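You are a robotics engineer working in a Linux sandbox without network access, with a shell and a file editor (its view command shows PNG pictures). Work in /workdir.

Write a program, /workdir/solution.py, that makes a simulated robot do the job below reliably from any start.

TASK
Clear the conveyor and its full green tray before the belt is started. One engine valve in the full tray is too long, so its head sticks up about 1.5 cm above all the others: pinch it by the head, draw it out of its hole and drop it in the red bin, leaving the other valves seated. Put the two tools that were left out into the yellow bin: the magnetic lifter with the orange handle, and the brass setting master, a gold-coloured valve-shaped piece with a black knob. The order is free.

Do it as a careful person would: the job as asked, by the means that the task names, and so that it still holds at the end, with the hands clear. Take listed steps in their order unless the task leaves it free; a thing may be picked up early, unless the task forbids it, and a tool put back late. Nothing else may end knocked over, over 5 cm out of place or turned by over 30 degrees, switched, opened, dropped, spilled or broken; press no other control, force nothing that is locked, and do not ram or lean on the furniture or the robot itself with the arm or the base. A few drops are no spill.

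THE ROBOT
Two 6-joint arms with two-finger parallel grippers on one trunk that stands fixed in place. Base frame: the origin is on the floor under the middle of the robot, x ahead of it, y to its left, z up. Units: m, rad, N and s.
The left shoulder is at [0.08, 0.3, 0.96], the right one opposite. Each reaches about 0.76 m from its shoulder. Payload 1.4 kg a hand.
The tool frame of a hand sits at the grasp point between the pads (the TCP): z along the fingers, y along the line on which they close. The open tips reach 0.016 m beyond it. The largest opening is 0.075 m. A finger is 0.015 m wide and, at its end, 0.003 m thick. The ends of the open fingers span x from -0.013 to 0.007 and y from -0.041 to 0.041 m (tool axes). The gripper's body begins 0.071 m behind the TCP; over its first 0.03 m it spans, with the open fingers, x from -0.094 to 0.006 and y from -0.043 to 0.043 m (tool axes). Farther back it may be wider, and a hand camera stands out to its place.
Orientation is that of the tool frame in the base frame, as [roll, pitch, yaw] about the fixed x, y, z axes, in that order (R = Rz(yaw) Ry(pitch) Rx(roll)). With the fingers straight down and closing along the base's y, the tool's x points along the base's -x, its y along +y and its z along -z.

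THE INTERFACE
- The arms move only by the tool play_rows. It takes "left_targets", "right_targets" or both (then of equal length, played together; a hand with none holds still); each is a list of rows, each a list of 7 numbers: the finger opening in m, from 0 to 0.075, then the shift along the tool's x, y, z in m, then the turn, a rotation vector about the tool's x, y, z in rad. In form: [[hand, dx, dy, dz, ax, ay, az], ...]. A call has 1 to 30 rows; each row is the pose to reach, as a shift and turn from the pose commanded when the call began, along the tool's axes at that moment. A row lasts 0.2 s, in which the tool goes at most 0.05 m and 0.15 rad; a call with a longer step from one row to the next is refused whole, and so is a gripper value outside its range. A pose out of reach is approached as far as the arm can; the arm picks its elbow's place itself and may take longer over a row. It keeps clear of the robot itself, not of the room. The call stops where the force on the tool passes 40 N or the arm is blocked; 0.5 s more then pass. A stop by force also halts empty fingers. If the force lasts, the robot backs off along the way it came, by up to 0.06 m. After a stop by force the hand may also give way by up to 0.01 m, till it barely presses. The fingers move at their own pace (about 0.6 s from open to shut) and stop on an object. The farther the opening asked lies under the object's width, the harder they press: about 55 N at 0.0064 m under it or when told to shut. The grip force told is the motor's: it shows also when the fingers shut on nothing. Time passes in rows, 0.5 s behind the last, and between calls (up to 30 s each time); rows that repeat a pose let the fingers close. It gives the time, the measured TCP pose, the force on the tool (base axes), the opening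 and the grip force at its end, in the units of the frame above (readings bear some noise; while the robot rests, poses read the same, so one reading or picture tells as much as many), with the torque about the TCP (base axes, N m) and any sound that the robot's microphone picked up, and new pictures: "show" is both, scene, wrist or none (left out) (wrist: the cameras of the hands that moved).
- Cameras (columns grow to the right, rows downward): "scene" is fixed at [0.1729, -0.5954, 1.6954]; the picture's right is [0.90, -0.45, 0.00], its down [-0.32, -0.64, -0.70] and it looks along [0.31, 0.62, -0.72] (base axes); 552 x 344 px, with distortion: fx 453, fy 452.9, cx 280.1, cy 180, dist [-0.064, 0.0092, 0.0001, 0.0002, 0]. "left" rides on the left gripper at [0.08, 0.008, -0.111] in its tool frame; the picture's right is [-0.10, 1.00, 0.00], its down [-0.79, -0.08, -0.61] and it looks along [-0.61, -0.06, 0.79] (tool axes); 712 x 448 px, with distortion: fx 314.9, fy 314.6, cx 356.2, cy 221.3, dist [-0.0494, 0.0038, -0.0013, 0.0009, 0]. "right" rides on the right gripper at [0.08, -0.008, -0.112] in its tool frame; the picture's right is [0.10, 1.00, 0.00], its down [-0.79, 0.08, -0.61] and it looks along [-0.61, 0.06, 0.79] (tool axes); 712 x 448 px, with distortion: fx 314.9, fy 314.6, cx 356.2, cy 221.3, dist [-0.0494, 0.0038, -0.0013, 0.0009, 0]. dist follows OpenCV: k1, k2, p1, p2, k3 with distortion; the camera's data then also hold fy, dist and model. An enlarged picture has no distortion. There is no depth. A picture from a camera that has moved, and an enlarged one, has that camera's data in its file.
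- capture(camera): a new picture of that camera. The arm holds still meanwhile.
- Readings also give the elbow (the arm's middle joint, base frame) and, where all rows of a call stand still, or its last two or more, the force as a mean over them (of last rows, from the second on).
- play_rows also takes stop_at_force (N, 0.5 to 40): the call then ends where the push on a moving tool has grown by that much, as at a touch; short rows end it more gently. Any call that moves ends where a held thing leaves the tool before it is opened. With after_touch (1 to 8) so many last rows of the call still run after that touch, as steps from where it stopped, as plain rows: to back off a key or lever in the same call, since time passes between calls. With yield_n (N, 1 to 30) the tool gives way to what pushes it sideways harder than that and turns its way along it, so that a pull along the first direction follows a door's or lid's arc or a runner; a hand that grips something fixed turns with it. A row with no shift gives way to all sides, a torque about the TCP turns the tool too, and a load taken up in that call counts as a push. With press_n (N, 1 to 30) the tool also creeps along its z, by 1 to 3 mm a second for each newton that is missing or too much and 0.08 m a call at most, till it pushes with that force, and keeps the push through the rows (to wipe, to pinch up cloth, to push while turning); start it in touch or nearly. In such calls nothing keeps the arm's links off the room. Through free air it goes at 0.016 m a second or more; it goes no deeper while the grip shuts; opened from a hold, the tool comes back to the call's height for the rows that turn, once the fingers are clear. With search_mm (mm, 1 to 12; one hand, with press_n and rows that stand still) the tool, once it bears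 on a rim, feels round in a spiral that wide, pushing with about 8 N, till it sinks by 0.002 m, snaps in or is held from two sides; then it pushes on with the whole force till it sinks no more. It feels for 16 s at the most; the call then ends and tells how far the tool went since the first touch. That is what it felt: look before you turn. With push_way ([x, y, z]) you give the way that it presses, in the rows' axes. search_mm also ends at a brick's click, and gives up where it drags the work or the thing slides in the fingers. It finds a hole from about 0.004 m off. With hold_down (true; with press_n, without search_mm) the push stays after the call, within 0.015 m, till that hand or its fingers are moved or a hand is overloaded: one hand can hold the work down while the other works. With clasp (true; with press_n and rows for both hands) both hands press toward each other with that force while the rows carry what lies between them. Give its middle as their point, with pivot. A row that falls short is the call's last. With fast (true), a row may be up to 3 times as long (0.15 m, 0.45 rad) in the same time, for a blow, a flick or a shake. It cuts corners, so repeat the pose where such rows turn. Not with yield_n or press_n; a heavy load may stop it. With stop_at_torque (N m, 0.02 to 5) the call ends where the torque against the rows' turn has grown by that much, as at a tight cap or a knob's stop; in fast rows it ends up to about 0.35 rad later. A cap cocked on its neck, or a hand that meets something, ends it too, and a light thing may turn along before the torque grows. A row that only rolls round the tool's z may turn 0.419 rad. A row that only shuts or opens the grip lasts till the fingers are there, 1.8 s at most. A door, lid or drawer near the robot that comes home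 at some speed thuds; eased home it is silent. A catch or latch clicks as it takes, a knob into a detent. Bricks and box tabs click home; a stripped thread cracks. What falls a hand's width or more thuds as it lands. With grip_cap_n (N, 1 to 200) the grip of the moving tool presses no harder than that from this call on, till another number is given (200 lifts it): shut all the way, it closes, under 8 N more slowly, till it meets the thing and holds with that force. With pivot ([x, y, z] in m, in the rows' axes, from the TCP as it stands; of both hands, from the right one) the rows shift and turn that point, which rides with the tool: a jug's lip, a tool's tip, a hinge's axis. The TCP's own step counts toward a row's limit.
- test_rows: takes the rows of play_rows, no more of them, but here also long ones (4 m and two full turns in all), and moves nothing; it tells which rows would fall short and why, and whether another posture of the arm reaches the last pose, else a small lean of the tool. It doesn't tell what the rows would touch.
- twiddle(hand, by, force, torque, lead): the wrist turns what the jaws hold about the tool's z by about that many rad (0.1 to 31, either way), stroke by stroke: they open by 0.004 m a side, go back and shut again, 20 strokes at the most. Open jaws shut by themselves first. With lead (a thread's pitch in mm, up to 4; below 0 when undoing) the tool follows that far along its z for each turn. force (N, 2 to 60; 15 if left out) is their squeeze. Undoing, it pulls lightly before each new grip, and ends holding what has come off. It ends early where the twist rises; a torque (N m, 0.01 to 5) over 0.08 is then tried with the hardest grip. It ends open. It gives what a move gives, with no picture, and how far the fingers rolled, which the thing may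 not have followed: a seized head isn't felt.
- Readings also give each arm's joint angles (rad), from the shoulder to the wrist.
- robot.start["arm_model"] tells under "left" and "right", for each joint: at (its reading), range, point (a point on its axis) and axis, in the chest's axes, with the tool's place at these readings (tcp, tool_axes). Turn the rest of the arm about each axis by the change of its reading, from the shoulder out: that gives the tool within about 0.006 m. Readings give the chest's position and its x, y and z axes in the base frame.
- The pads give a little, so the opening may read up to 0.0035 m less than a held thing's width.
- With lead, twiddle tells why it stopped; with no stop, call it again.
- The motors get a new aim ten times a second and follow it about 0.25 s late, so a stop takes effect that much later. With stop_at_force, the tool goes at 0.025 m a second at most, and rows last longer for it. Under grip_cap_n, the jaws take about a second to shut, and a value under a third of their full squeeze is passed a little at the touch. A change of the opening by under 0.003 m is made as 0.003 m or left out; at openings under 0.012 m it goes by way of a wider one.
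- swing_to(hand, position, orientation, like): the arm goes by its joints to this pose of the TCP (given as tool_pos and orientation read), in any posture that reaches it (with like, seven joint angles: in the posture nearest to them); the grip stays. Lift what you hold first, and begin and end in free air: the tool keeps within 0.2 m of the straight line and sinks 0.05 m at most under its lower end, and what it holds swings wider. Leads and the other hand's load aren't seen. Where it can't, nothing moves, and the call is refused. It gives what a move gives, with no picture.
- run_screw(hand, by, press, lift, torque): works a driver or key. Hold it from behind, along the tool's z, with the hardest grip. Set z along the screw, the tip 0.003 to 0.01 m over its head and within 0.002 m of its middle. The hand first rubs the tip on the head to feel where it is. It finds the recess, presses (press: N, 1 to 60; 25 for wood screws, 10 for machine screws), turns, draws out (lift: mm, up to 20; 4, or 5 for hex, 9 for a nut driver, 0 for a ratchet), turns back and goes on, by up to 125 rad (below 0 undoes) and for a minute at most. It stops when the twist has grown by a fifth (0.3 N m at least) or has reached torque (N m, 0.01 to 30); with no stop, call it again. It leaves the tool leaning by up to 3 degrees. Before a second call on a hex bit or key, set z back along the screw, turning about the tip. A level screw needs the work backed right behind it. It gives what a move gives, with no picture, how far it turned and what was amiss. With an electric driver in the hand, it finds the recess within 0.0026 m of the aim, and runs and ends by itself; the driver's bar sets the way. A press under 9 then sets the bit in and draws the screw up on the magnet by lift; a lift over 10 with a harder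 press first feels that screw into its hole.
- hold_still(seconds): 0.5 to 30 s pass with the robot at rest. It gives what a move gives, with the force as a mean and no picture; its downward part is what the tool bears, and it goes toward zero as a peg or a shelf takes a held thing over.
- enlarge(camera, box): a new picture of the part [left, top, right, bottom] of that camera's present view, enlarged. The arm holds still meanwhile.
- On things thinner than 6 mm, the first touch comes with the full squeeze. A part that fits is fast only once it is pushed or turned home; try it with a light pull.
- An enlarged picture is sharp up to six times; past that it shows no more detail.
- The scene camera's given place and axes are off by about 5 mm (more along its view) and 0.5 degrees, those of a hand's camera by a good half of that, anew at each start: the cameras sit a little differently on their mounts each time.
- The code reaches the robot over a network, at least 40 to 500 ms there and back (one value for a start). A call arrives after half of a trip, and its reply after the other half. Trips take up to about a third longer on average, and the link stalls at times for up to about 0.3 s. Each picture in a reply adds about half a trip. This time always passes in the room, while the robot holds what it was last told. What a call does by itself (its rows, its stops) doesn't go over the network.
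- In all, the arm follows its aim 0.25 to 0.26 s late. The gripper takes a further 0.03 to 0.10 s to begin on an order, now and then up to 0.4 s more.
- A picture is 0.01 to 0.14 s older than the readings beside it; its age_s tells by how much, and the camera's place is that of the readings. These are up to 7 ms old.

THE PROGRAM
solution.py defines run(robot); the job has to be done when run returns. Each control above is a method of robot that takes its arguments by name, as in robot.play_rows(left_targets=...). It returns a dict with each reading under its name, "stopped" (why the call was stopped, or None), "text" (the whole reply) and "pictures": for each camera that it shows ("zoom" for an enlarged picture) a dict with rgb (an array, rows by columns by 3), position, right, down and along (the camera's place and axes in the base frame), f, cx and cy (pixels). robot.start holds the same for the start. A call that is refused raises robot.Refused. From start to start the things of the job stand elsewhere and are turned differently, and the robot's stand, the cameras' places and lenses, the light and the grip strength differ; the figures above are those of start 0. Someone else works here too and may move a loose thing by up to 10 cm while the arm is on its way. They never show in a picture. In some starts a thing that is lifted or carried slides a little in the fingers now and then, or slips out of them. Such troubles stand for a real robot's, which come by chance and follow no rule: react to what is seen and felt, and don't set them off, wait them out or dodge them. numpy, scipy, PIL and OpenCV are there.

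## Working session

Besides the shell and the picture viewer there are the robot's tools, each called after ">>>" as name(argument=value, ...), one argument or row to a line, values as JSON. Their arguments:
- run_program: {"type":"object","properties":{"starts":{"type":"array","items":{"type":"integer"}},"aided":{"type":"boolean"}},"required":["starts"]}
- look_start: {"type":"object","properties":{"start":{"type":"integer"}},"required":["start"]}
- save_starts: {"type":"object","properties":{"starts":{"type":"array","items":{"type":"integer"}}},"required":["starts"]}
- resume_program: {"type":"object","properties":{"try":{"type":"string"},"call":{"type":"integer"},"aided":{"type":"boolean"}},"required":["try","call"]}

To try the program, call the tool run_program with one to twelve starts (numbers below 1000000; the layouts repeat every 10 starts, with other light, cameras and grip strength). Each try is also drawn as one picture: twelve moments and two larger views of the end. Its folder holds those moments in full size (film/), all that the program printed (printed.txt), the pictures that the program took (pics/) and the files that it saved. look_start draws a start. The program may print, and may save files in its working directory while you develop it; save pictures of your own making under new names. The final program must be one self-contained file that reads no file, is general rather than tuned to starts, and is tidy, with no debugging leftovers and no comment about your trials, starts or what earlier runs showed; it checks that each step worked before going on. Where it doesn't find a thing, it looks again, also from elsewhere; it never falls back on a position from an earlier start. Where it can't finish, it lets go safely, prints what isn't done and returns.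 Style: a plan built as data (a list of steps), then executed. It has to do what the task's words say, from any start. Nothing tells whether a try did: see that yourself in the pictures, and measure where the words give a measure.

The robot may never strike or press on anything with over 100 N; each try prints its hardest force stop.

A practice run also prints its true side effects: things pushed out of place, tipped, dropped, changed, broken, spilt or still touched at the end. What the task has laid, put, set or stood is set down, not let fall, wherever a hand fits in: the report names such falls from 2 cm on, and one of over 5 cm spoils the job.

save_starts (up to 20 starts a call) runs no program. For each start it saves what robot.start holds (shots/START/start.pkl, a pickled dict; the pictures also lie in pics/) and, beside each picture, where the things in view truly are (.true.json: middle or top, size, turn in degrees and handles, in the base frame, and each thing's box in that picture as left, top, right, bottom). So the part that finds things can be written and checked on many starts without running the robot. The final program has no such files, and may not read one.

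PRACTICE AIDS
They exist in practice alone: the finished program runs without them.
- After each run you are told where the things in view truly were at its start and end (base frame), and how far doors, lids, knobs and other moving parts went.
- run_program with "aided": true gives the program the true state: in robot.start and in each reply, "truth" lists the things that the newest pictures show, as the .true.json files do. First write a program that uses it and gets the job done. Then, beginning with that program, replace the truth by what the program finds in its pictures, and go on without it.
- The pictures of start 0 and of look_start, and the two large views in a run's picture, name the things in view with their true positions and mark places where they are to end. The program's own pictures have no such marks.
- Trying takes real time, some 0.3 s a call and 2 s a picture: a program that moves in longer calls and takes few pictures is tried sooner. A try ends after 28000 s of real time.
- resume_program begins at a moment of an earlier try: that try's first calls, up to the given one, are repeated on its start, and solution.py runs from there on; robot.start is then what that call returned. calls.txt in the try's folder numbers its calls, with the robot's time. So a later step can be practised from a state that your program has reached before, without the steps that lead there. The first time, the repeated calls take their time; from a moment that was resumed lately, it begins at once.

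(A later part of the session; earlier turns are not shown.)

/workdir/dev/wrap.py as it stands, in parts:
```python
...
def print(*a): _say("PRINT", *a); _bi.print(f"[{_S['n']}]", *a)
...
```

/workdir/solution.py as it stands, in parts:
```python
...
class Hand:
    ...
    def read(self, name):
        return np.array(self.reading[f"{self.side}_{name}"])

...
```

>>> run_program(
  starts=[100,101,102,103,104,105,106,107,108,109,110,113],
)

```text
start 100: the program ran to its end; ended at 373 s after 110 calls; force stops 0; side effects: none; picture: runs/024_start100/film.png
truly, at the start (base frame, m): long engine valve middle [0.582, -0.288, 0.881], turned -180.0 degrees; reject bin middle [0.488, 0.079, 0.835], turned -90.0 degrees; brass setting master middle [0.468, 0.218, 0.814], turned 180.0 degrees; rework bin middle [0.61, 0.09, 0.835], turned 88.0 degrees; magnetic lifter middle [0.59, 0.277, 0.814], turned 180.0 degrees; engine valve middle [0.372, -0.453, 0.882], turned 180.0 degrees; engine valve middle [0.372, -0.5, 0.882], turned -180.0 degrees; engine valve middle [0.372, -0.406, 0.882], turned 180.0 degrees; engine valve middle [0.395, -0.476, 0.882], turned 180.0 degrees; engine valve middle [0.395, -0.429, 0.882], turned -180.0 degrees; engine valve middle [0.395, -0.523, 0.882], turned -180.0 degrees; engine valve middle [0.372, -0.359, 0.882], turned -180.0 degrees; engine valve middle [0.395, -0.382, 0.882], turned -180.0 degrees; engine valve middle [0.419, -0.453, 0.882], turned 180.0 degrees; engine valve middle [0.419, -0.5, 0.882], turned 180.0 degrees; engine valve middle [0.419, -0.406, 0.882], turned -180.0 degrees
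truly, at the end (base frame, m): long engine valve middle [0.484, 0.101, 0.817], turned 46.0 degrees; reject bin middle [0.488, 0.077, 0.835], turned -89.0 degrees; brass setting master middle [0.605, 0.092, 0.818], turned 174.0 degrees; rework bin middle [0.61, 0.09, 0.835], turned 88.0 degrees; magnetic lifter middle [0.628, 0.094, 0.818], turned 173.0 degrees; engine valve middle [0.372, -0.5, 0.882], turned -180.0 degrees; engine valve middle [0.372, -0.453, 0.882], turned -180.0 degrees; engine valve middle [0.372, -0.547, 0.882], turned 180.0 degrees; engine valve middle [0.395, -0.476, 0.882], turned 180.0 degrees; engine valve middle [0.395, -0.523, 0.882], turned -180.0 degrees; engine valve middle [0.372, -0.406, 0.882], turned 180.0 degrees; engine valve middle [0.395, -0.429, 0.882], turned -180.0 degrees; engine valve middle [0.419, -0.5, 0.882], turned 180.0 degrees; engine valve middle [0.395, -0.57, 0.882], turned -180.0 degrees; engine valve middle [0.419, -0.453, 0.882], turned 180.0 degrees; engine valve middle [0.395, -0.382, 0.882], turned -180.0 degrees
all done

start 101: the program ran to its end; ended at 374 s after 110 calls; force stops 0; side effects: none; picture: runs/024_start101/film.png
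truly, at the start (base frame, m): long engine valve middle [0.582, -0.288, 0.881], turned -180.0 degrees; reject bin middle [0.488, 0.079, 0.835], turned -90.0 degrees; brass setting master middle [0.468, 0.218, 0.814], turned 180.0 degrees; rework bin middle [0.611, 0.104, 0.835], turned 87.0 degrees; magnetic lifter middle [0.59, 0.277, 0.814], turned 180.0 degrees; engine valve middle [0.372, -0.453, 0.882], turned 180.0 degrees; engine valve middle [0.372, -0.5, 0.882], turned -180.0 degrees; engine valve middle [0.372, -0.406, 0.882], turned 180.0 degrees; engine valve middle [0.395, -0.476, 0.882], turned 180.0 degrees; engine valve middle [0.372, -0.547, 0.882], turned 180.0 degrees; engine valve middle [0.395, -0.429, 0.882], turned -180.0 degrees; engine valve middle [0.372, -0.359, 0.882], turned -180.0 degrees; engine valve middle [0.395, -0.523, 0.882], turned -180.0 degrees; engine valve middle [0.395, -0.382, 0.882], turned -180.0 degrees; engine valve middle [0.419, -0.453, 0.882], turned 180.0 degrees; engine valve middle [0.419, -0.5, 0.882], turned 180.0 degrees
truly, at the end (base frame, m): long engine valve middle [0.485, 0.102, 0.817], turned 46.0 degrees; reject bin middle [0.488, 0.077, 0.835], turned -89.0 degrees; brass setting master middle [0.589, 0.118, 0.818], turned 169.0 degrees; rework bin middle [0.607, 0.104, 0.835], turned 86.0 degrees; magnetic lifter middle [0.621, 0.107, 0.818], turned 175.0 degrees; engine valve middle [0.372, -0.5, 0.882], turned -180.0 degrees; engine valve middle [0.372, -0.453, 0.882], turned 180.0 degrees; engine valve middle [0.372, -0.547, 0.882], turned 180.0 degrees; engine valve middle [0.395, -0.476, 0.882], turned 180.0 degrees; engine valve middle [0.372, -0.406, 0.882], turned 180.0 degrees; engine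 valve middle [0.395, -0.523, 0.882], turned -180.0 degrees; engine valve middle [0.395, -0.429, 0.882], turned -180.0 degrees; engine valve middle [0.419, -0.5, 0.882], turned 180.0 degrees; engine valve middle [0.395, -0.57, 0.882], turned -180.0 degrees; engine valve middle [0.419, -0.453, 0.882], turned 180.0 degrees; engine valve middle [0.419, -0.547, 0.882], turned -180.0 degrees
all done

start 102: the program ran to its end; ended at 400 s after 121 calls; force stops 0; side effects: none; picture: runs/024_start102/film.png
truly, at the start (base frame, m): long engine valve middle [0.582, -0.238, 0.881], turned -180.0 degrees; reject bin middle [0.488, 0.129, 0.835], turned -90.0 degrees; brass setting master middle [0.468, 0.268, 0.814], turned 180.0 degrees; rework bin middle [0.616, 0.062, 0.835], turned 91.0 degrees; magnetic lifter middle [0.59, 0.327, 0.814], turned 180.0 degrees; engine valve middle [0.372, -0.45, 0.882], turned -180.0 degrees; engine valve middle [0.372, -0.497, 0.882], turned 180.0 degrees; engine valve middle [0.372, -0.403, 0.882], turned 180.0 degrees; engine valve middle [0.395, -0.473, 0.882], turned -180.0 degrees; engine valve middle [0.395, -0.426, 0.882], turned 180.0 degrees; engine valve middle [0.372, -0.356, 0.882], turned 180.0 degrees; engine valve middle [0.395, -0.52, 0.882], turned -180.0 degrees; engine valve middle [0.395, -0.379, 0.882], turned -180.0 degrees; engine valve middle [0.419, -0.45, 0.882], turned 180.0 degrees; engine valve middle [0.419, -0.497, 0.882], turned -180.0 degrees; engine valve middle [0.419, -0.403, 0.882], turned 180.0 degrees
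truly, at the end (base frame, m): long engine valve middle [0.485, 0.156, 0.817], turned 44.0 degrees; reject bin middle [0.488, 0.128, 0.835], turned -89.0 degrees; brass setting master middle [0.61, 0.071, 0.818], turned 172.0 degrees; rework bin middle [0.616, 0.062, 0.835], turned 91.0 degrees; magnetic lifter middle [0.641, 0.062, 0.818], turned 175.0 degrees; engine valve middle [0.372, -0.497, 0.882], turned 180.0 degrees; engine valve middle [0.372, -0.45, 0.882], turned -180.0 degrees; engine valve middle [0.395, -0.473, 0.882], turned -180.0 degrees; engine valve middle [0.372, -0.403, 0.882], turned 180.0 degrees; engine valve middle [0.395, -0.52, 0.882], turned -180.0 degrees; engine valve middle [0.395, -0.426, 0.882], turned 180.0 degrees; engine valve middle [0.419, -0.497, 0.882], turned -180.0 degrees; engine valve middle [0.419, -0.45, 0.882], turned 180.0 degrees; engine valve middle [0.395, -0.379, 0.882], turned -180.0 degrees; engine valve middle [0.372, -0.356, 0.882], turned 180.0 degrees; engine valve middle [0.419, -0.403, 0.882], turned 180.0 degrees
all done

start 103: the program ran to its end; ended at 401 s after 121 calls; force stops 0; side effects: none; picture: runs/024_start103/film.png
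truly, at the start (base frame, m): long engine valve middle [0.582, -0.188, 0.881], turned -180.0 degrees; reject bin middle [0.488, 0.179, 0.835], turned -90.0 degrees; brass setting master middle [0.468, 0.318, 0.814], turned 180.0 degrees; rework bin middle [0.616, 0.138, 0.835], turned -92.0 degrees; magnetic lifter middle [0.59, 0.377, 0.814], turned 180.0 degrees; engine valve middle [0.372, -0.447, 0.882], turned 180.0 degrees; engine valve middle [0.372, -0.4, 0.882], turned -180.0 degrees; engine valve middle [0.395, -0.47, 0.882], turned -180.0 degrees; engine valve middle [0.395, -0.423, 0.882], turned -180.0 degrees; engine valve middle [0.372, -0.353, 0.882], turned 180.0 degrees; engine valve middle [0.395, -0.376, 0.882], turned 180.0 degrees; engine valve middle [0.419, -0.447, 0.882], turned -180.0 degrees; engine valve middle [0.419, -0.4, 0.882], turned 180.0 degrees; engine valve middle [0.442, -0.47, 0.882], turned 180.0 degrees; engine valve middle [0.395, -0.329, 0.882], turned -180.0 degrees; engine valve middle [0.4, -0.576, 0.882], turned -180.0 degrees
truly, at the end (base frame, m): long engine valve middle [0.483, 0.213, 0.817], turned 50.0 degrees; reject bin middle [0.488, 0.177, 0.835], turned -89.0 degrees; brass setting master middle [0.601, 0.139, 0.818], turned 173.0 degrees; rework bin middle [0.615, 0.138, 0.835], turned -92.0 degrees; magnetic lifter middle [0.63, 0.138, 0.818], turned 176.0 degrees; engine valve middle [0.372, -0.447, 0.882], turned 180.0 degrees; engine valve middle [0.395, -0.47, 0.882], turned -180.0 degrees; engine valve middle [0.372, -0.4, 0.882], turned -180.0 degrees; engine valve middle [0.395, -0.423, 0.882], turned -180.0 degrees; engine valve middle [0.419, -0.447, 0.882], turned -180.0 degrees; engine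 valve middle [0.395, -0.376, 0.882], turned 180.0 degrees; engine valve middle [0.372, -0.353, 0.882], turned 180.0 degrees; engine valve middle [0.419, -0.4, 0.882], turned 180.0 degrees; engine valve middle [0.4, -0.576, 0.882], turned -180.0 degrees; engine valve middle [0.376, -0.6, 0.882], turned -180.0 degrees; engine valve middle [0.442, -0.47, 0.882], turned 180.0 degrees
all done

start 104: the program ran to its end; ended at 419 s after 116 calls; force stops 0; side effects: none; picture: runs/024_start104/film.png
truly, at the start (base frame, m): long engine valve middle [0.582, -0.188, 0.881], turned -180.0 degrees; reject bin middle [0.488, 0.179, 0.835], turned -90.0 degrees; brass setting master middle [0.468, 0.318, 0.814], turned 180.0 degrees; rework bin middle [0.608, 0.18, 0.835], turned -90.0 degrees; magnetic lifter middle [0.59, 0.377, 0.814], turned 180.0 degrees; engine valve middle [0.372, -0.447, 0.882], turned 180.0 degrees; engine valve middle [0.372, -0.4, 0.882], turned -180.0 degrees; engine valve middle [0.395, -0.47, 0.882], turned -180.0 degrees; engine valve middle [0.395, -0.423, 0.882], turned -180.0 degrees; engine valve middle [0.372, -0.353, 0.882], turned 180.0 degrees; engine valve middle [0.395, -0.376, 0.882], turned 180.0 degrees; engine valve middle [0.419, -0.447, 0.882], turned -180.0 degrees; engine valve middle [0.376, -0.6, 0.882], turned -180.0 degrees; engine valve middle [0.419, -0.4, 0.882], turned 180.0 degrees; engine valve middle [0.442, -0.47, 0.882], turned 180.0 degrees; engine valve middle [0.395, -0.329, 0.882], turned -180.0 degrees
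truly, at the end (base frame, m): long engine valve middle [0.483, 0.206, 0.817], turned 46.0 degrees; reject bin middle [0.488, 0.177, 0.835], turned -89.0 degrees; brass setting master middle [0.583, 0.187, 0.818], turned 177.0 degrees; rework bin middle [0.604, 0.18, 0.835], turned -90.0 degrees; magnetic lifter middle [0.603, 0.176, 0.818], turned 172.0 degrees; engine valve middle [0.372, -0.447, 0.882], turned 180.0 degrees; engine valve middle [0.395, -0.47, 0.882], turned -180.0 degrees; engine valve middle [0.372, -0.4, 0.882], turned -180.0 degrees; engine valve middle [0.395, -0.423, 0.882], turned -180.0 degrees; engine valve middle [0.376, -0.6, 0.882], turned -180.0 degrees; engine valve middle [0.4, -0.576, 0.882], turned -180.0 degrees; engine valve middle [0.442, -0.47, 0.882], turned 180.0 degrees; engine valve middle [0.395, -0.376, 0.882], turned 180.0 degrees; engine valve middle [0.372, -0.353, 0.882], turned 180.0 degrees; engine valve middle [0.419, -0.4, 0.882], turned 180.0 degrees; engine valve middle [0.4, -0.623, 0.882], turned -180.0 degrees
all done

start 105: the program ran to its end; ended at 420 s after 117 calls; force stops 0; side effects: none; picture: runs/024_start105/film.png
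truly, at the start (base frame, m): long engine valve middle [0.582, -0.288, 0.881], turned -180.0 degrees; reject bin middle [0.488, 0.079, 0.835], turned -90.0 degrees; brass setting master middle [0.468, 0.218, 0.814], turned 180.0 degrees; rework bin middle [0.608, 0.08, 0.835], turned -90.0 degrees; magnetic lifter middle [0.59, 0.277, 0.814], turned 180.0 degrees; engine valve middle [0.372, -0.453, 0.882], turned 180.0 degrees; engine valve middle [0.372, -0.5, 0.882], turned -180.0 degrees; engine valve middle [0.372, -0.406, 0.882], turned 180.0 degrees; engine valve middle [0.395, -0.476, 0.882], turned 180.0 degrees; engine valve middle [0.395, -0.429, 0.882], turned -180.0 degrees; engine valve middle [0.372, -0.547, 0.882], turned 180.0 degrees; engine valve middle [0.372, -0.359, 0.882], turned -180.0 degrees; engine valve middle [0.395, -0.523, 0.882], turned -180.0 degrees; engine valve middle [0.395, -0.382, 0.882], turned -180.0 degrees; engine valve middle [0.419, -0.453, 0.882], turned 180.0 degrees; engine valve middle [0.419, -0.5, 0.882], turned 180.0 degrees
truly, at the end (base frame, m): long engine valve middle [0.485, 0.103, 0.817], turned 47.0 degrees; reject bin middle [0.488, 0.078, 0.835], turned -89.0 degrees; brass setting master middle [0.597, 0.087, 0.818], turned 175.0 degrees; rework bin middle [0.607, 0.08, 0.835], turned -90.0 degrees; magnetic lifter middle [0.626, 0.079, 0.818], turned 175.0 degrees; engine valve middle [0.372, -0.5, 0.882], turned -180.0 degrees; engine valve middle [0.372, -0.453, 0.882], turned 180.0 degrees; engine valve middle [0.372, -0.547, 0.882], turned 180.0 degrees; engine valve middle [0.395, -0.476, 0.882], turned 180.0 degrees; engine valve middle [0.372, -0.406, 0.882], turned 180.0 degrees; engine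 valve middle [0.395, -0.523, 0.882], turned -180.0 degrees; engine valve middle [0.395, -0.429, 0.882], turned -180.0 degrees; engine valve middle [0.419, -0.5, 0.882], turned 180.0 degrees; engine valve middle [0.419, -0.453, 0.882], turned 180.0 degrees; engine valve middle [0.395, -0.57, 0.882], turned -180.0 degrees; engine valve middle [0.372, -0.359, 0.882], turned -180.0 degrees
all done

start 106: the program ran to its end; ended at 371 s after 104 calls; force stops 0; side effects: none; picture: runs/024_start106/film.png
truly, at the start (base frame, m): long engine valve middle [0.582, -0.238, 0.881], turned -180.0 degrees; reject bin middle [0.488, 0.129, 0.835], turned -90.0 degrees; brass setting master middle [0.468, 0.268, 0.814], turned 180.0 degrees; rework bin middle [0.608, 0.13, 0.835], turned -90.0 degrees; magnetic lifter middle [0.59, 0.327, 0.814], turned 180.0 degrees; engine valve middle [0.372, -0.45, 0.882], turned -180.0 degrees; engine valve middle [0.372, -0.497, 0.882], turned 180.0 degrees; engine valve middle [0.372, -0.403, 0.882], turned 180.0 degrees; engine valve middle [0.395, -0.473, 0.882], turned -180.0 degrees; engine valve middle [0.395, -0.426, 0.882], turned 180.0 degrees; engine valve middle [0.395, -0.52, 0.882], turned -180.0 degrees; engine valve middle [0.372, -0.356, 0.882], turned 180.0 degrees; engine valve middle [0.395, -0.379, 0.882], turned -180.0 degrees; engine valve middle [0.419, -0.45, 0.882], turned 180.0 degrees; engine valve middle [0.419, -0.497, 0.882], turned -180.0 degrees; engine valve middle [0.419, -0.403, 0.882], turned 180.0 degrees
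truly, at the end (base frame, m): long engine valve middle [0.483, 0.149, 0.817], turned 44.0 degrees; reject bin middle [0.488, 0.128, 0.835], turned -89.0 degrees; brass setting master middle [0.591, 0.135, 0.818], turned 176.0 degrees; rework bin middle [0.608, 0.13, 0.835], turned -90.0 degrees; magnetic lifter middle [0.621, 0.131, 0.818], turned 178.0 degrees; engine valve middle [0.372, -0.497, 0.882], turned 180.0 degrees; engine valve middle [0.372, -0.45, 0.882], turned -180.0 degrees; engine valve middle [0.395, -0.473, 0.882], turned -180.0 degrees; engine valve middle [0.395, -0.52, 0.882], turned -180.0 degrees; engine valve middle [0.372, -0.403, 0.882], turned 180.0 degrees; engine valve middle [0.395, -0.426, 0.882], turned 180.0 degrees; engine valve middle [0.419, -0.497, 0.882], turned -180.0 degrees; engine valve middle [0.419, -0.45, 0.882], turned 180.0 degrees; engine valve middle [0.395, -0.379, 0.882], turned -180.0 degrees; engine valve middle [0.372, -0.356, 0.882], turned 180.0 degrees; engine valve middle [0.419, -0.403, 0.882], turned 180.0 degrees
all done

start 107: the program ran to its end; ended at 418 s after 132 calls; force stops 0; side effects: none; picture: runs/024_start107/film.png
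truly, at the start (base frame, m): long engine valve middle [0.582, -0.188, 0.881], turned -180.0 degrees; reject bin middle [0.488, 0.179, 0.835], turned -90.0 degrees; brass setting master middle [0.468, 0.318, 0.814], turned 180.0 degrees; rework bin middle [0.608, 0.18, 0.835], turned -90.0 degrees; magnetic lifter middle [0.59, 0.377, 0.814], turned 180.0 degrees; engine valve middle [0.372, -0.447, 0.882], turned 180.0 degrees; engine valve middle [0.372, -0.4, 0.882], turned -180.0 degrees; engine valve middle [0.395, -0.47, 0.882], turned -180.0 degrees; engine valve middle [0.395, -0.423, 0.882], turned -180.0 degrees; engine valve middle [0.372, -0.353, 0.882], turned 180.0 degrees; engine valve middle [0.395, -0.376, 0.882], turned 180.0 degrees; engine valve middle [0.419, -0.447, 0.882], turned -180.0 degrees; engine valve middle [0.419, -0.4, 0.882], turned 180.0 degrees; engine valve middle [0.376, -0.6, 0.882], turned -180.0 degrees; engine valve middle [0.4, -0.576, 0.882], turned -180.0 degrees; engine valve middle [0.442, -0.47, 0.882], turned 180.0 degrees
truly, at the end (base frame, m): long engine valve middle [0.481, 0.203, 0.817], turned 47.0 degrees; reject bin middle [0.488, 0.177, 0.835], turned -89.0 degrees; brass setting master middle [0.582, 0.181, 0.818], turned 173.0 degrees; rework bin middle [0.607, 0.18, 0.835], turned -90.0 degrees; magnetic lifter middle [0.616, 0.178, 0.818], turned 179.0 degrees; engine valve middle [0.372, -0.447, 0.882], turned 180.0 degrees; engine valve middle [0.395, -0.47, 0.882], turned -180.0 degrees; engine valve middle [0.372, -0.4, 0.882], turned -180.0 degrees; engine valve middle [0.395, -0.423, 0.882], turned -180.0 degrees; engine valve middle [0.419, -0.447, 0.882], turned -180.0 degrees; engine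 valve middle [0.376, -0.6, 0.882], turned -180.0 degrees; engine valve middle [0.4, -0.576, 0.882], turned -180.0 degrees; engine valve middle [0.395, -0.376, 0.882], turned 180.0 degrees; engine valve middle [0.372, -0.353, 0.882], turned 180.0 degrees; engine valve middle [0.442, -0.47, 0.882], turned 180.0 degrees; engine valve middle [0.419, -0.4, 0.882], turned 180.0 degrees
all done

start 108: the program ran to its end; ended at 393 s after 119 calls; force stops 0; side effects: none; picture: runs/024_start108/film.png
truly, at the start (base frame, m): long engine valve middle [0.582, -0.288, 0.881], turned -180.0 degrees; reject bin middle [0.488, 0.079, 0.835], turned -90.0 degrees; brass setting master middle [0.468, 0.218, 0.814], turned 180.0 degrees; rework bin middle [0.608, 0.08, 0.835], turned -90.0 degrees; magnetic lifter middle [0.59, 0.277, 0.814], turned 180.0 degrees; engine valve middle [0.372, -0.453, 0.882], turned 180.0 degrees; engine valve middle [0.372, -0.5, 0.882], turned -180.0 degrees; engine valve middle [0.372, -0.406, 0.882], turned 180.0 degrees; engine valve middle [0.395, -0.476, 0.882], turned 180.0 degrees; engine valve middle [0.395, -0.429, 0.882], turned -180.0 degrees; engine valve middle [0.395, -0.523, 0.882], turned -180.0 degrees; engine valve middle [0.372, -0.359, 0.882], turned -180.0 degrees; engine valve middle [0.395, -0.382, 0.882], turned -180.0 degrees; engine valve middle [0.419, -0.453, 0.882], turned 180.0 degrees; engine valve middle [0.419, -0.5, 0.882], turned 180.0 degrees; engine valve middle [0.419, -0.406, 0.882], turned -180.0 degrees
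truly, at the end (base frame, m): long engine valve middle [0.482, 0.096, 0.817], turned -150.0 degrees; reject bin middle [0.488, 0.078, 0.835], turned -89.0 degrees; brass setting master middle [0.581, 0.087, 0.818], turned 28.0 degrees; rework bin middle [0.608, 0.08, 0.835], turned -90.0 degrees; magnetic lifter middle [0.626, 0.081, 0.818], turned 180.0 degrees; engine valve middle [0.372, -0.5, 0.882], turned -180.0 degrees; engine valve middle [0.372, -0.453, 0.882], turned -180.0 degrees; engine valve middle [0.372, -0.547, 0.882], turned 180.0 degrees; engine valve middle [0.395, -0.476, 0.882], turned 180.0 degrees; engine valve middle [0.395, -0.523, 0.882], turned -180.0 degrees; engine valve middle [0.372, -0.406, 0.882], turned 180.0 degrees; engine valve middle [0.395, -0.429, 0.882], turned -180.0 degrees; engine valve middle [0.395, -0.57, 0.882], turned -180.0 degrees; engine valve middle [0.419, -0.5, 0.882], turned 180.0 degrees; engine valve middle [0.419, -0.453, 0.882], turned -180.0 degrees; engine valve middle [0.419, -0.547, 0.882], turned -180.0 degrees
all done

start 109: the program ran to its end; ended at 398 s after 109 calls; force stops 0; side effects: none; picture: runs/024_start109/film.png
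truly, at the start (base frame, m): long engine valve middle [0.582, -0.238, 0.881], turned -180.0 degrees; reject bin middle [0.488, 0.129, 0.835], turned -90.0 degrees; brass setting master middle [0.468, 0.268, 0.814], turned 180.0 degrees; rework bin middle [0.608, 0.13, 0.835], turned -90.0 degrees; magnetic lifter middle [0.59, 0.327, 0.814], turned 180.0 degrees; engine valve middle [0.372, -0.45, 0.882], turned -180.0 degrees; engine valve middle [0.372, -0.497, 0.882], turned 180.0 degrees; engine valve middle [0.372, -0.403, 0.882], turned 180.0 degrees; engine valve middle [0.395, -0.473, 0.882], turned -180.0 degrees; engine valve middle [0.395, -0.426, 0.882], turned 180.0 degrees; engine valve middle [0.395, -0.52, 0.882], turned -180.0 degrees; engine valve middle [0.395, -0.379, 0.882], turned -180.0 degrees; engine valve middle [0.419, -0.45, 0.882], turned 180.0 degrees; engine valve middle [0.419, -0.497, 0.882], turned -180.0 degrees; engine valve middle [0.419, -0.403, 0.882], turned 180.0 degrees; engine valve middle [0.442, -0.473, 0.882], turned -180.0 degrees
truly, at the end (base frame, m): long engine valve middle [0.482, 0.15, 0.817], turned 47.0 degrees; reject bin middle [0.488, 0.127, 0.835], turned -89.0 degrees; brass setting master middle [0.584, 0.129, 0.818], turned 25.0 degrees; rework bin middle [0.608, 0.13, 0.835], turned -90.0 degrees; magnetic lifter middle [0.626, 0.13, 0.818], turned -177.0 degrees; engine valve middle [0.372, -0.497, 0.882], turned 180.0 degrees; engine valve middle [0.372, -0.45, 0.882], turned -180.0 degrees; engine valve middle [0.395, -0.473, 0.882], turned -180.0 degrees; engine valve middle [0.395, -0.52, 0.882], turned -180.0 degrees; engine valve middle [0.372, -0.403, 0.882], turned 180.0 degrees;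 engine valve middle [0.395, -0.426, 0.882], turned 180.0 degrees; engine valve middle [0.419, -0.497, 0.882], turned -180.0 degrees; engine valve middle [0.395, -0.379, 0.882], turned -180.0 degrees; engine valve middle [0.372, -0.356, 0.882], turned 180.0 degrees; engine valve middle [0.442, -0.473, 0.882], turned -180.0 degrees; engine valve middle [0.442, -0.52, 0.882], turned 180.0 degrees
all done

start 110: the program ran to its end; ended at 385 s after 110 calls; force stops 0; side effects: none; picture: runs/024_start110/film.png
truly, at the start (base frame, m): long engine valve middle [0.582, -0.288, 0.881], turned -180.0 degrees; reject bin middle [0.488, 0.079, 0.835], turned -90.0 degrees; brass setting master middle [0.468, 0.218, 0.814], turned 180.0 degrees; rework bin middle [0.61, 0.09, 0.835], turned 88.0 degrees; magnetic lifter middle [0.59, 0.277, 0.814], turned 180.0 degrees; engine valve middle [0.372, -0.453, 0.882], turned 180.0 degrees; engine valve middle [0.372, -0.5, 0.882], turned -180.0 degrees; engine valve middle [0.372, -0.406, 0.882], turned 180.0 degrees; engine valve middle [0.395, -0.476, 0.882], turned 180.0 degrees; engine valve middle [0.372, -0.547, 0.882], turned 180.0 degrees; engine valve middle [0.395, -0.429, 0.882], turned -180.0 degrees; engine valve middle [0.395, -0.523, 0.882], turned -180.0 degrees; engine valve middle [0.372, -0.359, 0.882], turned -180.0 degrees; engine valve middle [0.395, -0.382, 0.882], turned -180.0 degrees; engine valve middle [0.419, -0.453, 0.882], turned 180.0 degrees; engine valve middle [0.419, -0.5, 0.882], turned 180.0 degrees
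truly, at the end (base frame, m): long engine valve middle [0.484, 0.107, 0.817], turned 39.0 degrees; reject bin middle [0.488, 0.077, 0.835], turned -89.0 degrees; brass setting master middle [0.608, 0.098, 0.818], turned 173.0 degrees; rework bin middle [0.61, 0.09, 0.835], turned 88.0 degrees; magnetic lifter middle [0.629, 0.093, 0.818], turned 174.0 degrees; engine valve middle [0.372, -0.5, 0.882], turned -180.0 degrees; engine valve middle [0.372, -0.453, 0.882], turned 180.0 degrees; engine valve middle [0.372, -0.547, 0.882], turned 180.0 degrees; engine valve middle [0.395, -0.476, 0.882], turned 180.0 degrees; engine valve middle [0.395, -0.523, 0.882], turned -180.0 degrees; engine valve middle [0.372, -0.406, 0.882], turned 180.0 degrees; engine valve middle [0.395, -0.429, 0.882], turned -180.0 degrees; engine valve middle [0.419, -0.5, 0.882], turned 180.0 degrees; engine valve middle [0.395, -0.57, 0.882], turned -180.0 degrees; engine valve middle [0.419, -0.453, 0.882], turned 180.0 degrees; engine valve middle [0.419, -0.547, 0.882], turned -180.0 degrees
all done

start 113: the program ran to its end; ended at 422 s after 123 calls; force stops 0; side effects: none; picture: runs/024_start113/film.png
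truly, at the start (base frame, m): long engine valve middle [0.582, -0.188, 0.881], turned -180.0 degrees; reject bin middle [0.488, 0.179, 0.835], turned -90.0 degrees; brass setting master middle [0.468, 0.318, 0.814], turned 180.0 degrees; rework bin middle [0.616, 0.138, 0.835], turned -92.0 degrees; magnetic lifter middle [0.59, 0.377, 0.814], turned 180.0 degrees; engine valve middle [0.372, -0.447, 0.882], turned 180.0 degrees; engine valve middle [0.372, -0.4, 0.882], turned -180.0 degrees; engine valve middle [0.395, -0.47, 0.882], turned -180.0 degrees; engine valve middle [0.395, -0.423, 0.882], turned -180.0 degrees; engine valve middle [0.372, -0.353, 0.882], turned 180.0 degrees; engine valve middle [0.395, -0.376, 0.882], turned 180.0 degrees; engine valve middle [0.419, -0.447, 0.882], turned -180.0 degrees; engine valve middle [0.419, -0.4, 0.882], turned 180.0 degrees; engine valve middle [0.442, -0.47, 0.882], turned 180.0 degrees; engine valve middle [0.4, -0.576, 0.882], turned -180.0 degrees; engine valve middle [0.376, -0.6, 0.882], turned -180.0 degrees
truly, at the end (base frame, m): long engine valve middle [0.49, 0.206, 0.817], turned 64.0 degrees; reject bin middle [0.488, 0.177, 0.835], turned -89.0 degrees; brass setting master middle [0.602, 0.143, 0.818], turned 169.0 degrees; rework bin middle [0.614, 0.138, 0.835], turned -92.0 degrees; magnetic lifter middle [0.636, 0.14, 0.818], turned 175.0 degrees; engine valve middle [0.372, -0.447, 0.882], turned 180.0 degrees; engine valve middle [0.395, -0.47, 0.882], turned -180.0 degrees; engine valve middle [0.372, -0.4, 0.882], turned -180.0 degrees; engine valve middle [0.395, -0.423, 0.882], turned -180.0 degrees; engine valve middle [0.419, -0.447, 0.882], turned -180.0 degrees; engine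 valve middle [0.395, -0.376, 0.882], turned -180.0 degrees; engine valve middle [0.372, -0.353, 0.882], turned 180.0 degrees; engine valve middle [0.419, -0.4, 0.882], turned 180.0 degrees; engine valve middle [0.4, -0.576, 0.882], turned -180.0 degrees; engine valve middle [0.376, -0.6, 0.882], turned -180.0 degrees; engine valve middle [0.442, -0.47, 0.882], turned 180.0 degrees
all done
```

```bash
cd /workdir; ls runs/024_start100 runs/024_start100/film; cmp solution.py runs/024_start100/solution.py && echo same; python3 - <<'E'
import cv2,glob,numpy as np
ims=[]
for d in sorted(glob.glob('/workdir/runs/024_*')):
    im=cv2.imread(d+'/film.png'); ims.append(im)
print(ims[0].shape)
E
```

```text
runs/024_start100:
calls.txt
film
film.png
pics
printed.txt
solution.py

runs/024_start100/film:
00_0s.png
01_14s.png
02_50s.png
03_86s.png
04_100s.png
05_126s.png
06_182s.png
07_217s.png
08_250s.png
09_287s.png
10_341s.png
11_373s.png
same
(1000, 1280, 3)
```

View /workdir/runs/024_start107/film.png

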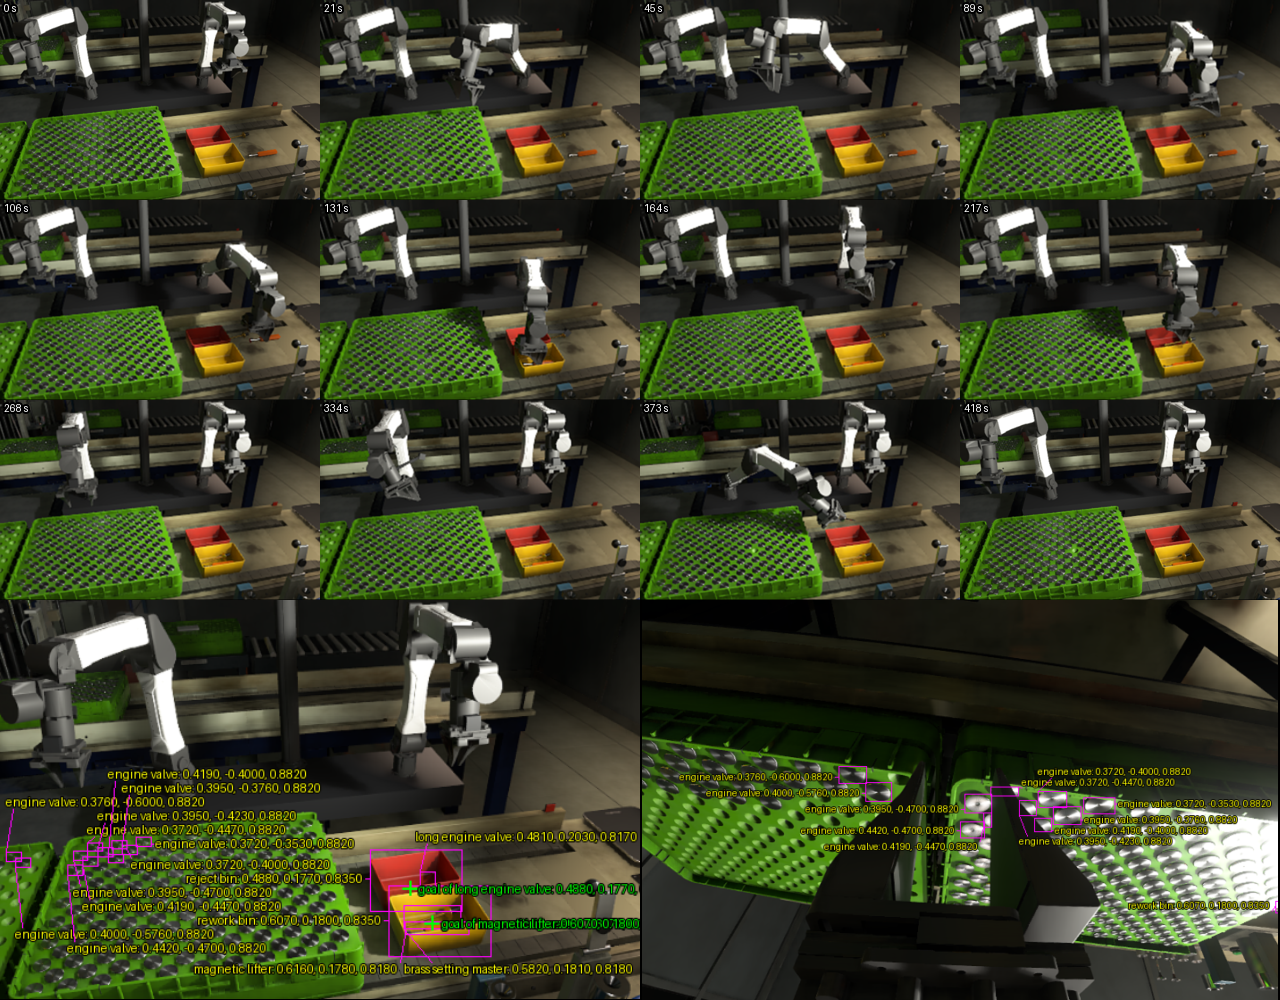

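```bash
cd /workdir; python3 - <<'E'
import cv2,glob,numpy as np
ims=[]
for d in sorted(glob.glob('/workdir/runs/024_*')):
    im=cv2.imread(sorted(glob.glob(d+'/film/11_*'))[0]); im=cv2.resize(im,(512,320),interpolation=cv2.INTER_AREA)
    im=((im/255.)**0.75*255).astype(np.uint8); cv2.putText(im,d.split('_')[-1],(5,15),0,0.5,(0,255,255),1,cv2.LINE_AA); ims.append(im)
cv2.imwrite('/tmp/m.png',np.vstack([np.hstack(ims[k:k+3]) for k in range(0,12,3)]))
E
cat runs/024_*/printed.txt | sort | uniq -c
```

```text
     12 all done
```

View /tmp/m.png

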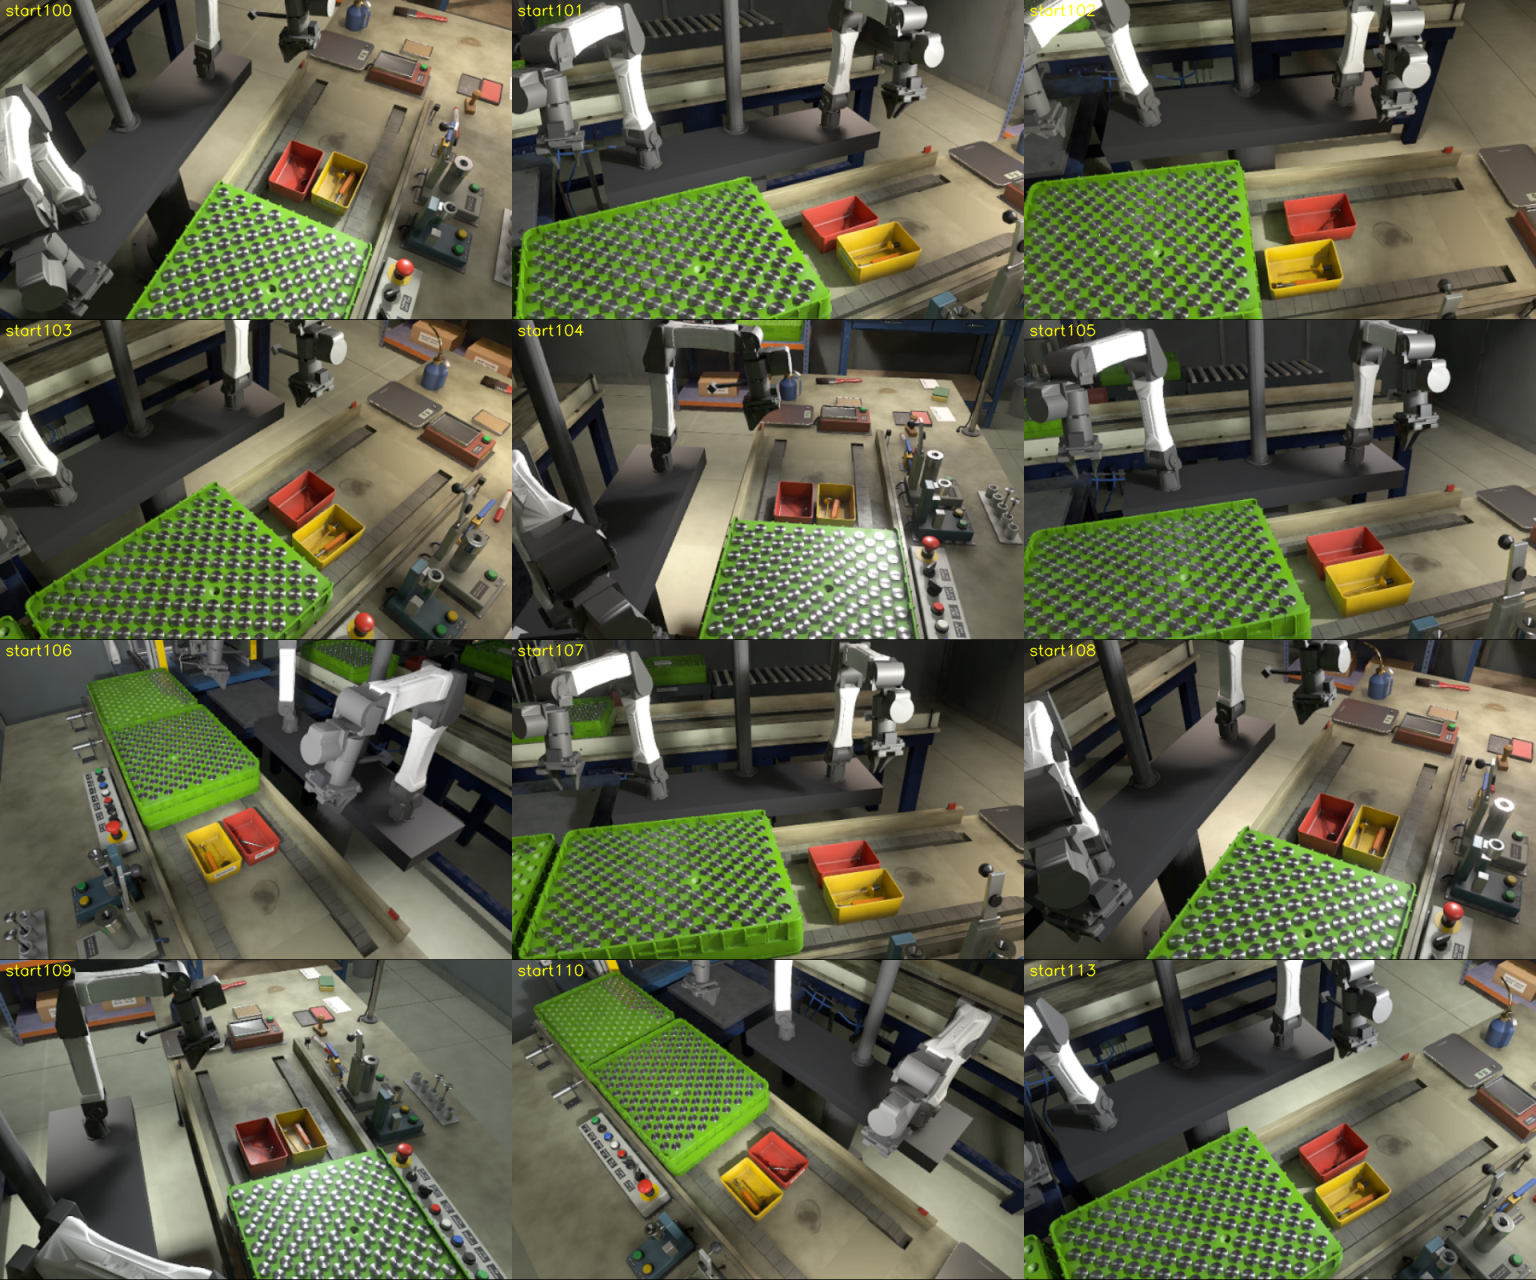

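```bash
cd /workdir && wc -l solution.py && python3 -c "import ast;ast.parse(open('solution.py').read());print('parses')" && cat src/*.py | cmp - solution.py && echo "same as sources"; grep -nE "open\(|truth|pickle|imwrite|imread|np\.save|np\.load|TODO|DEBUG" solution.py; ls -l --time-style=full-iso solution.py; ls -dt --time-style=full-iso -l */024* 024* 2>/dev/null | head -20
```

```text
1532 solution.py
parses
same as sources
-rw-r--r-- 1 agent agent 78807 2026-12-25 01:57:15.143715165 +0000 solution.py
drwxr-xr-x 4 agent agent 4096 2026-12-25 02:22:35.919715165 +0000 runs/024_start113
drwxr-xr-x 4 agent agent 4096 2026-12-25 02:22:25.407715165 +0000 runs/024_start108
drwxr-xr-x 4 agent agent 4096 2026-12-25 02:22:14.151715165 +0000 runs/024_start107
drwxr-xr-x 4 agent agent 4096 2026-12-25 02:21:40.595715165 +0000 runs/024_start105
drwxr-xr-x 4 agent agent 4096 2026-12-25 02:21:27.167715165 +0000 runs/024_start109
drwxr-xr-x 4 agent agent 4096 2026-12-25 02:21:27.035715165 +0000 runs/024_start104
drwxr-xr-x 4 agent agent 4096 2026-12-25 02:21:18.915715165 +0000 runs/024_start103
drwxr-xr-x 4 agent agent 4096 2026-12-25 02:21:13.311715165 +0000 runs/024_start102
drwxr-xr-x 4 agent agent 4096 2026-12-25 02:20:52.435715165 +0000 runs/024_start106
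drwxr-xr-x 4 agent agent 4096 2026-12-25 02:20:47.659715165 +0000 runs/024_start110
drwxr-xr-x 4 agent agent 4096 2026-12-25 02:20:16.443715165 +0000 runs/024_start100
drwxr-xr-x 4 agent agent 4096 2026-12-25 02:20:01.459715165 +0000 runs/024_start101
```

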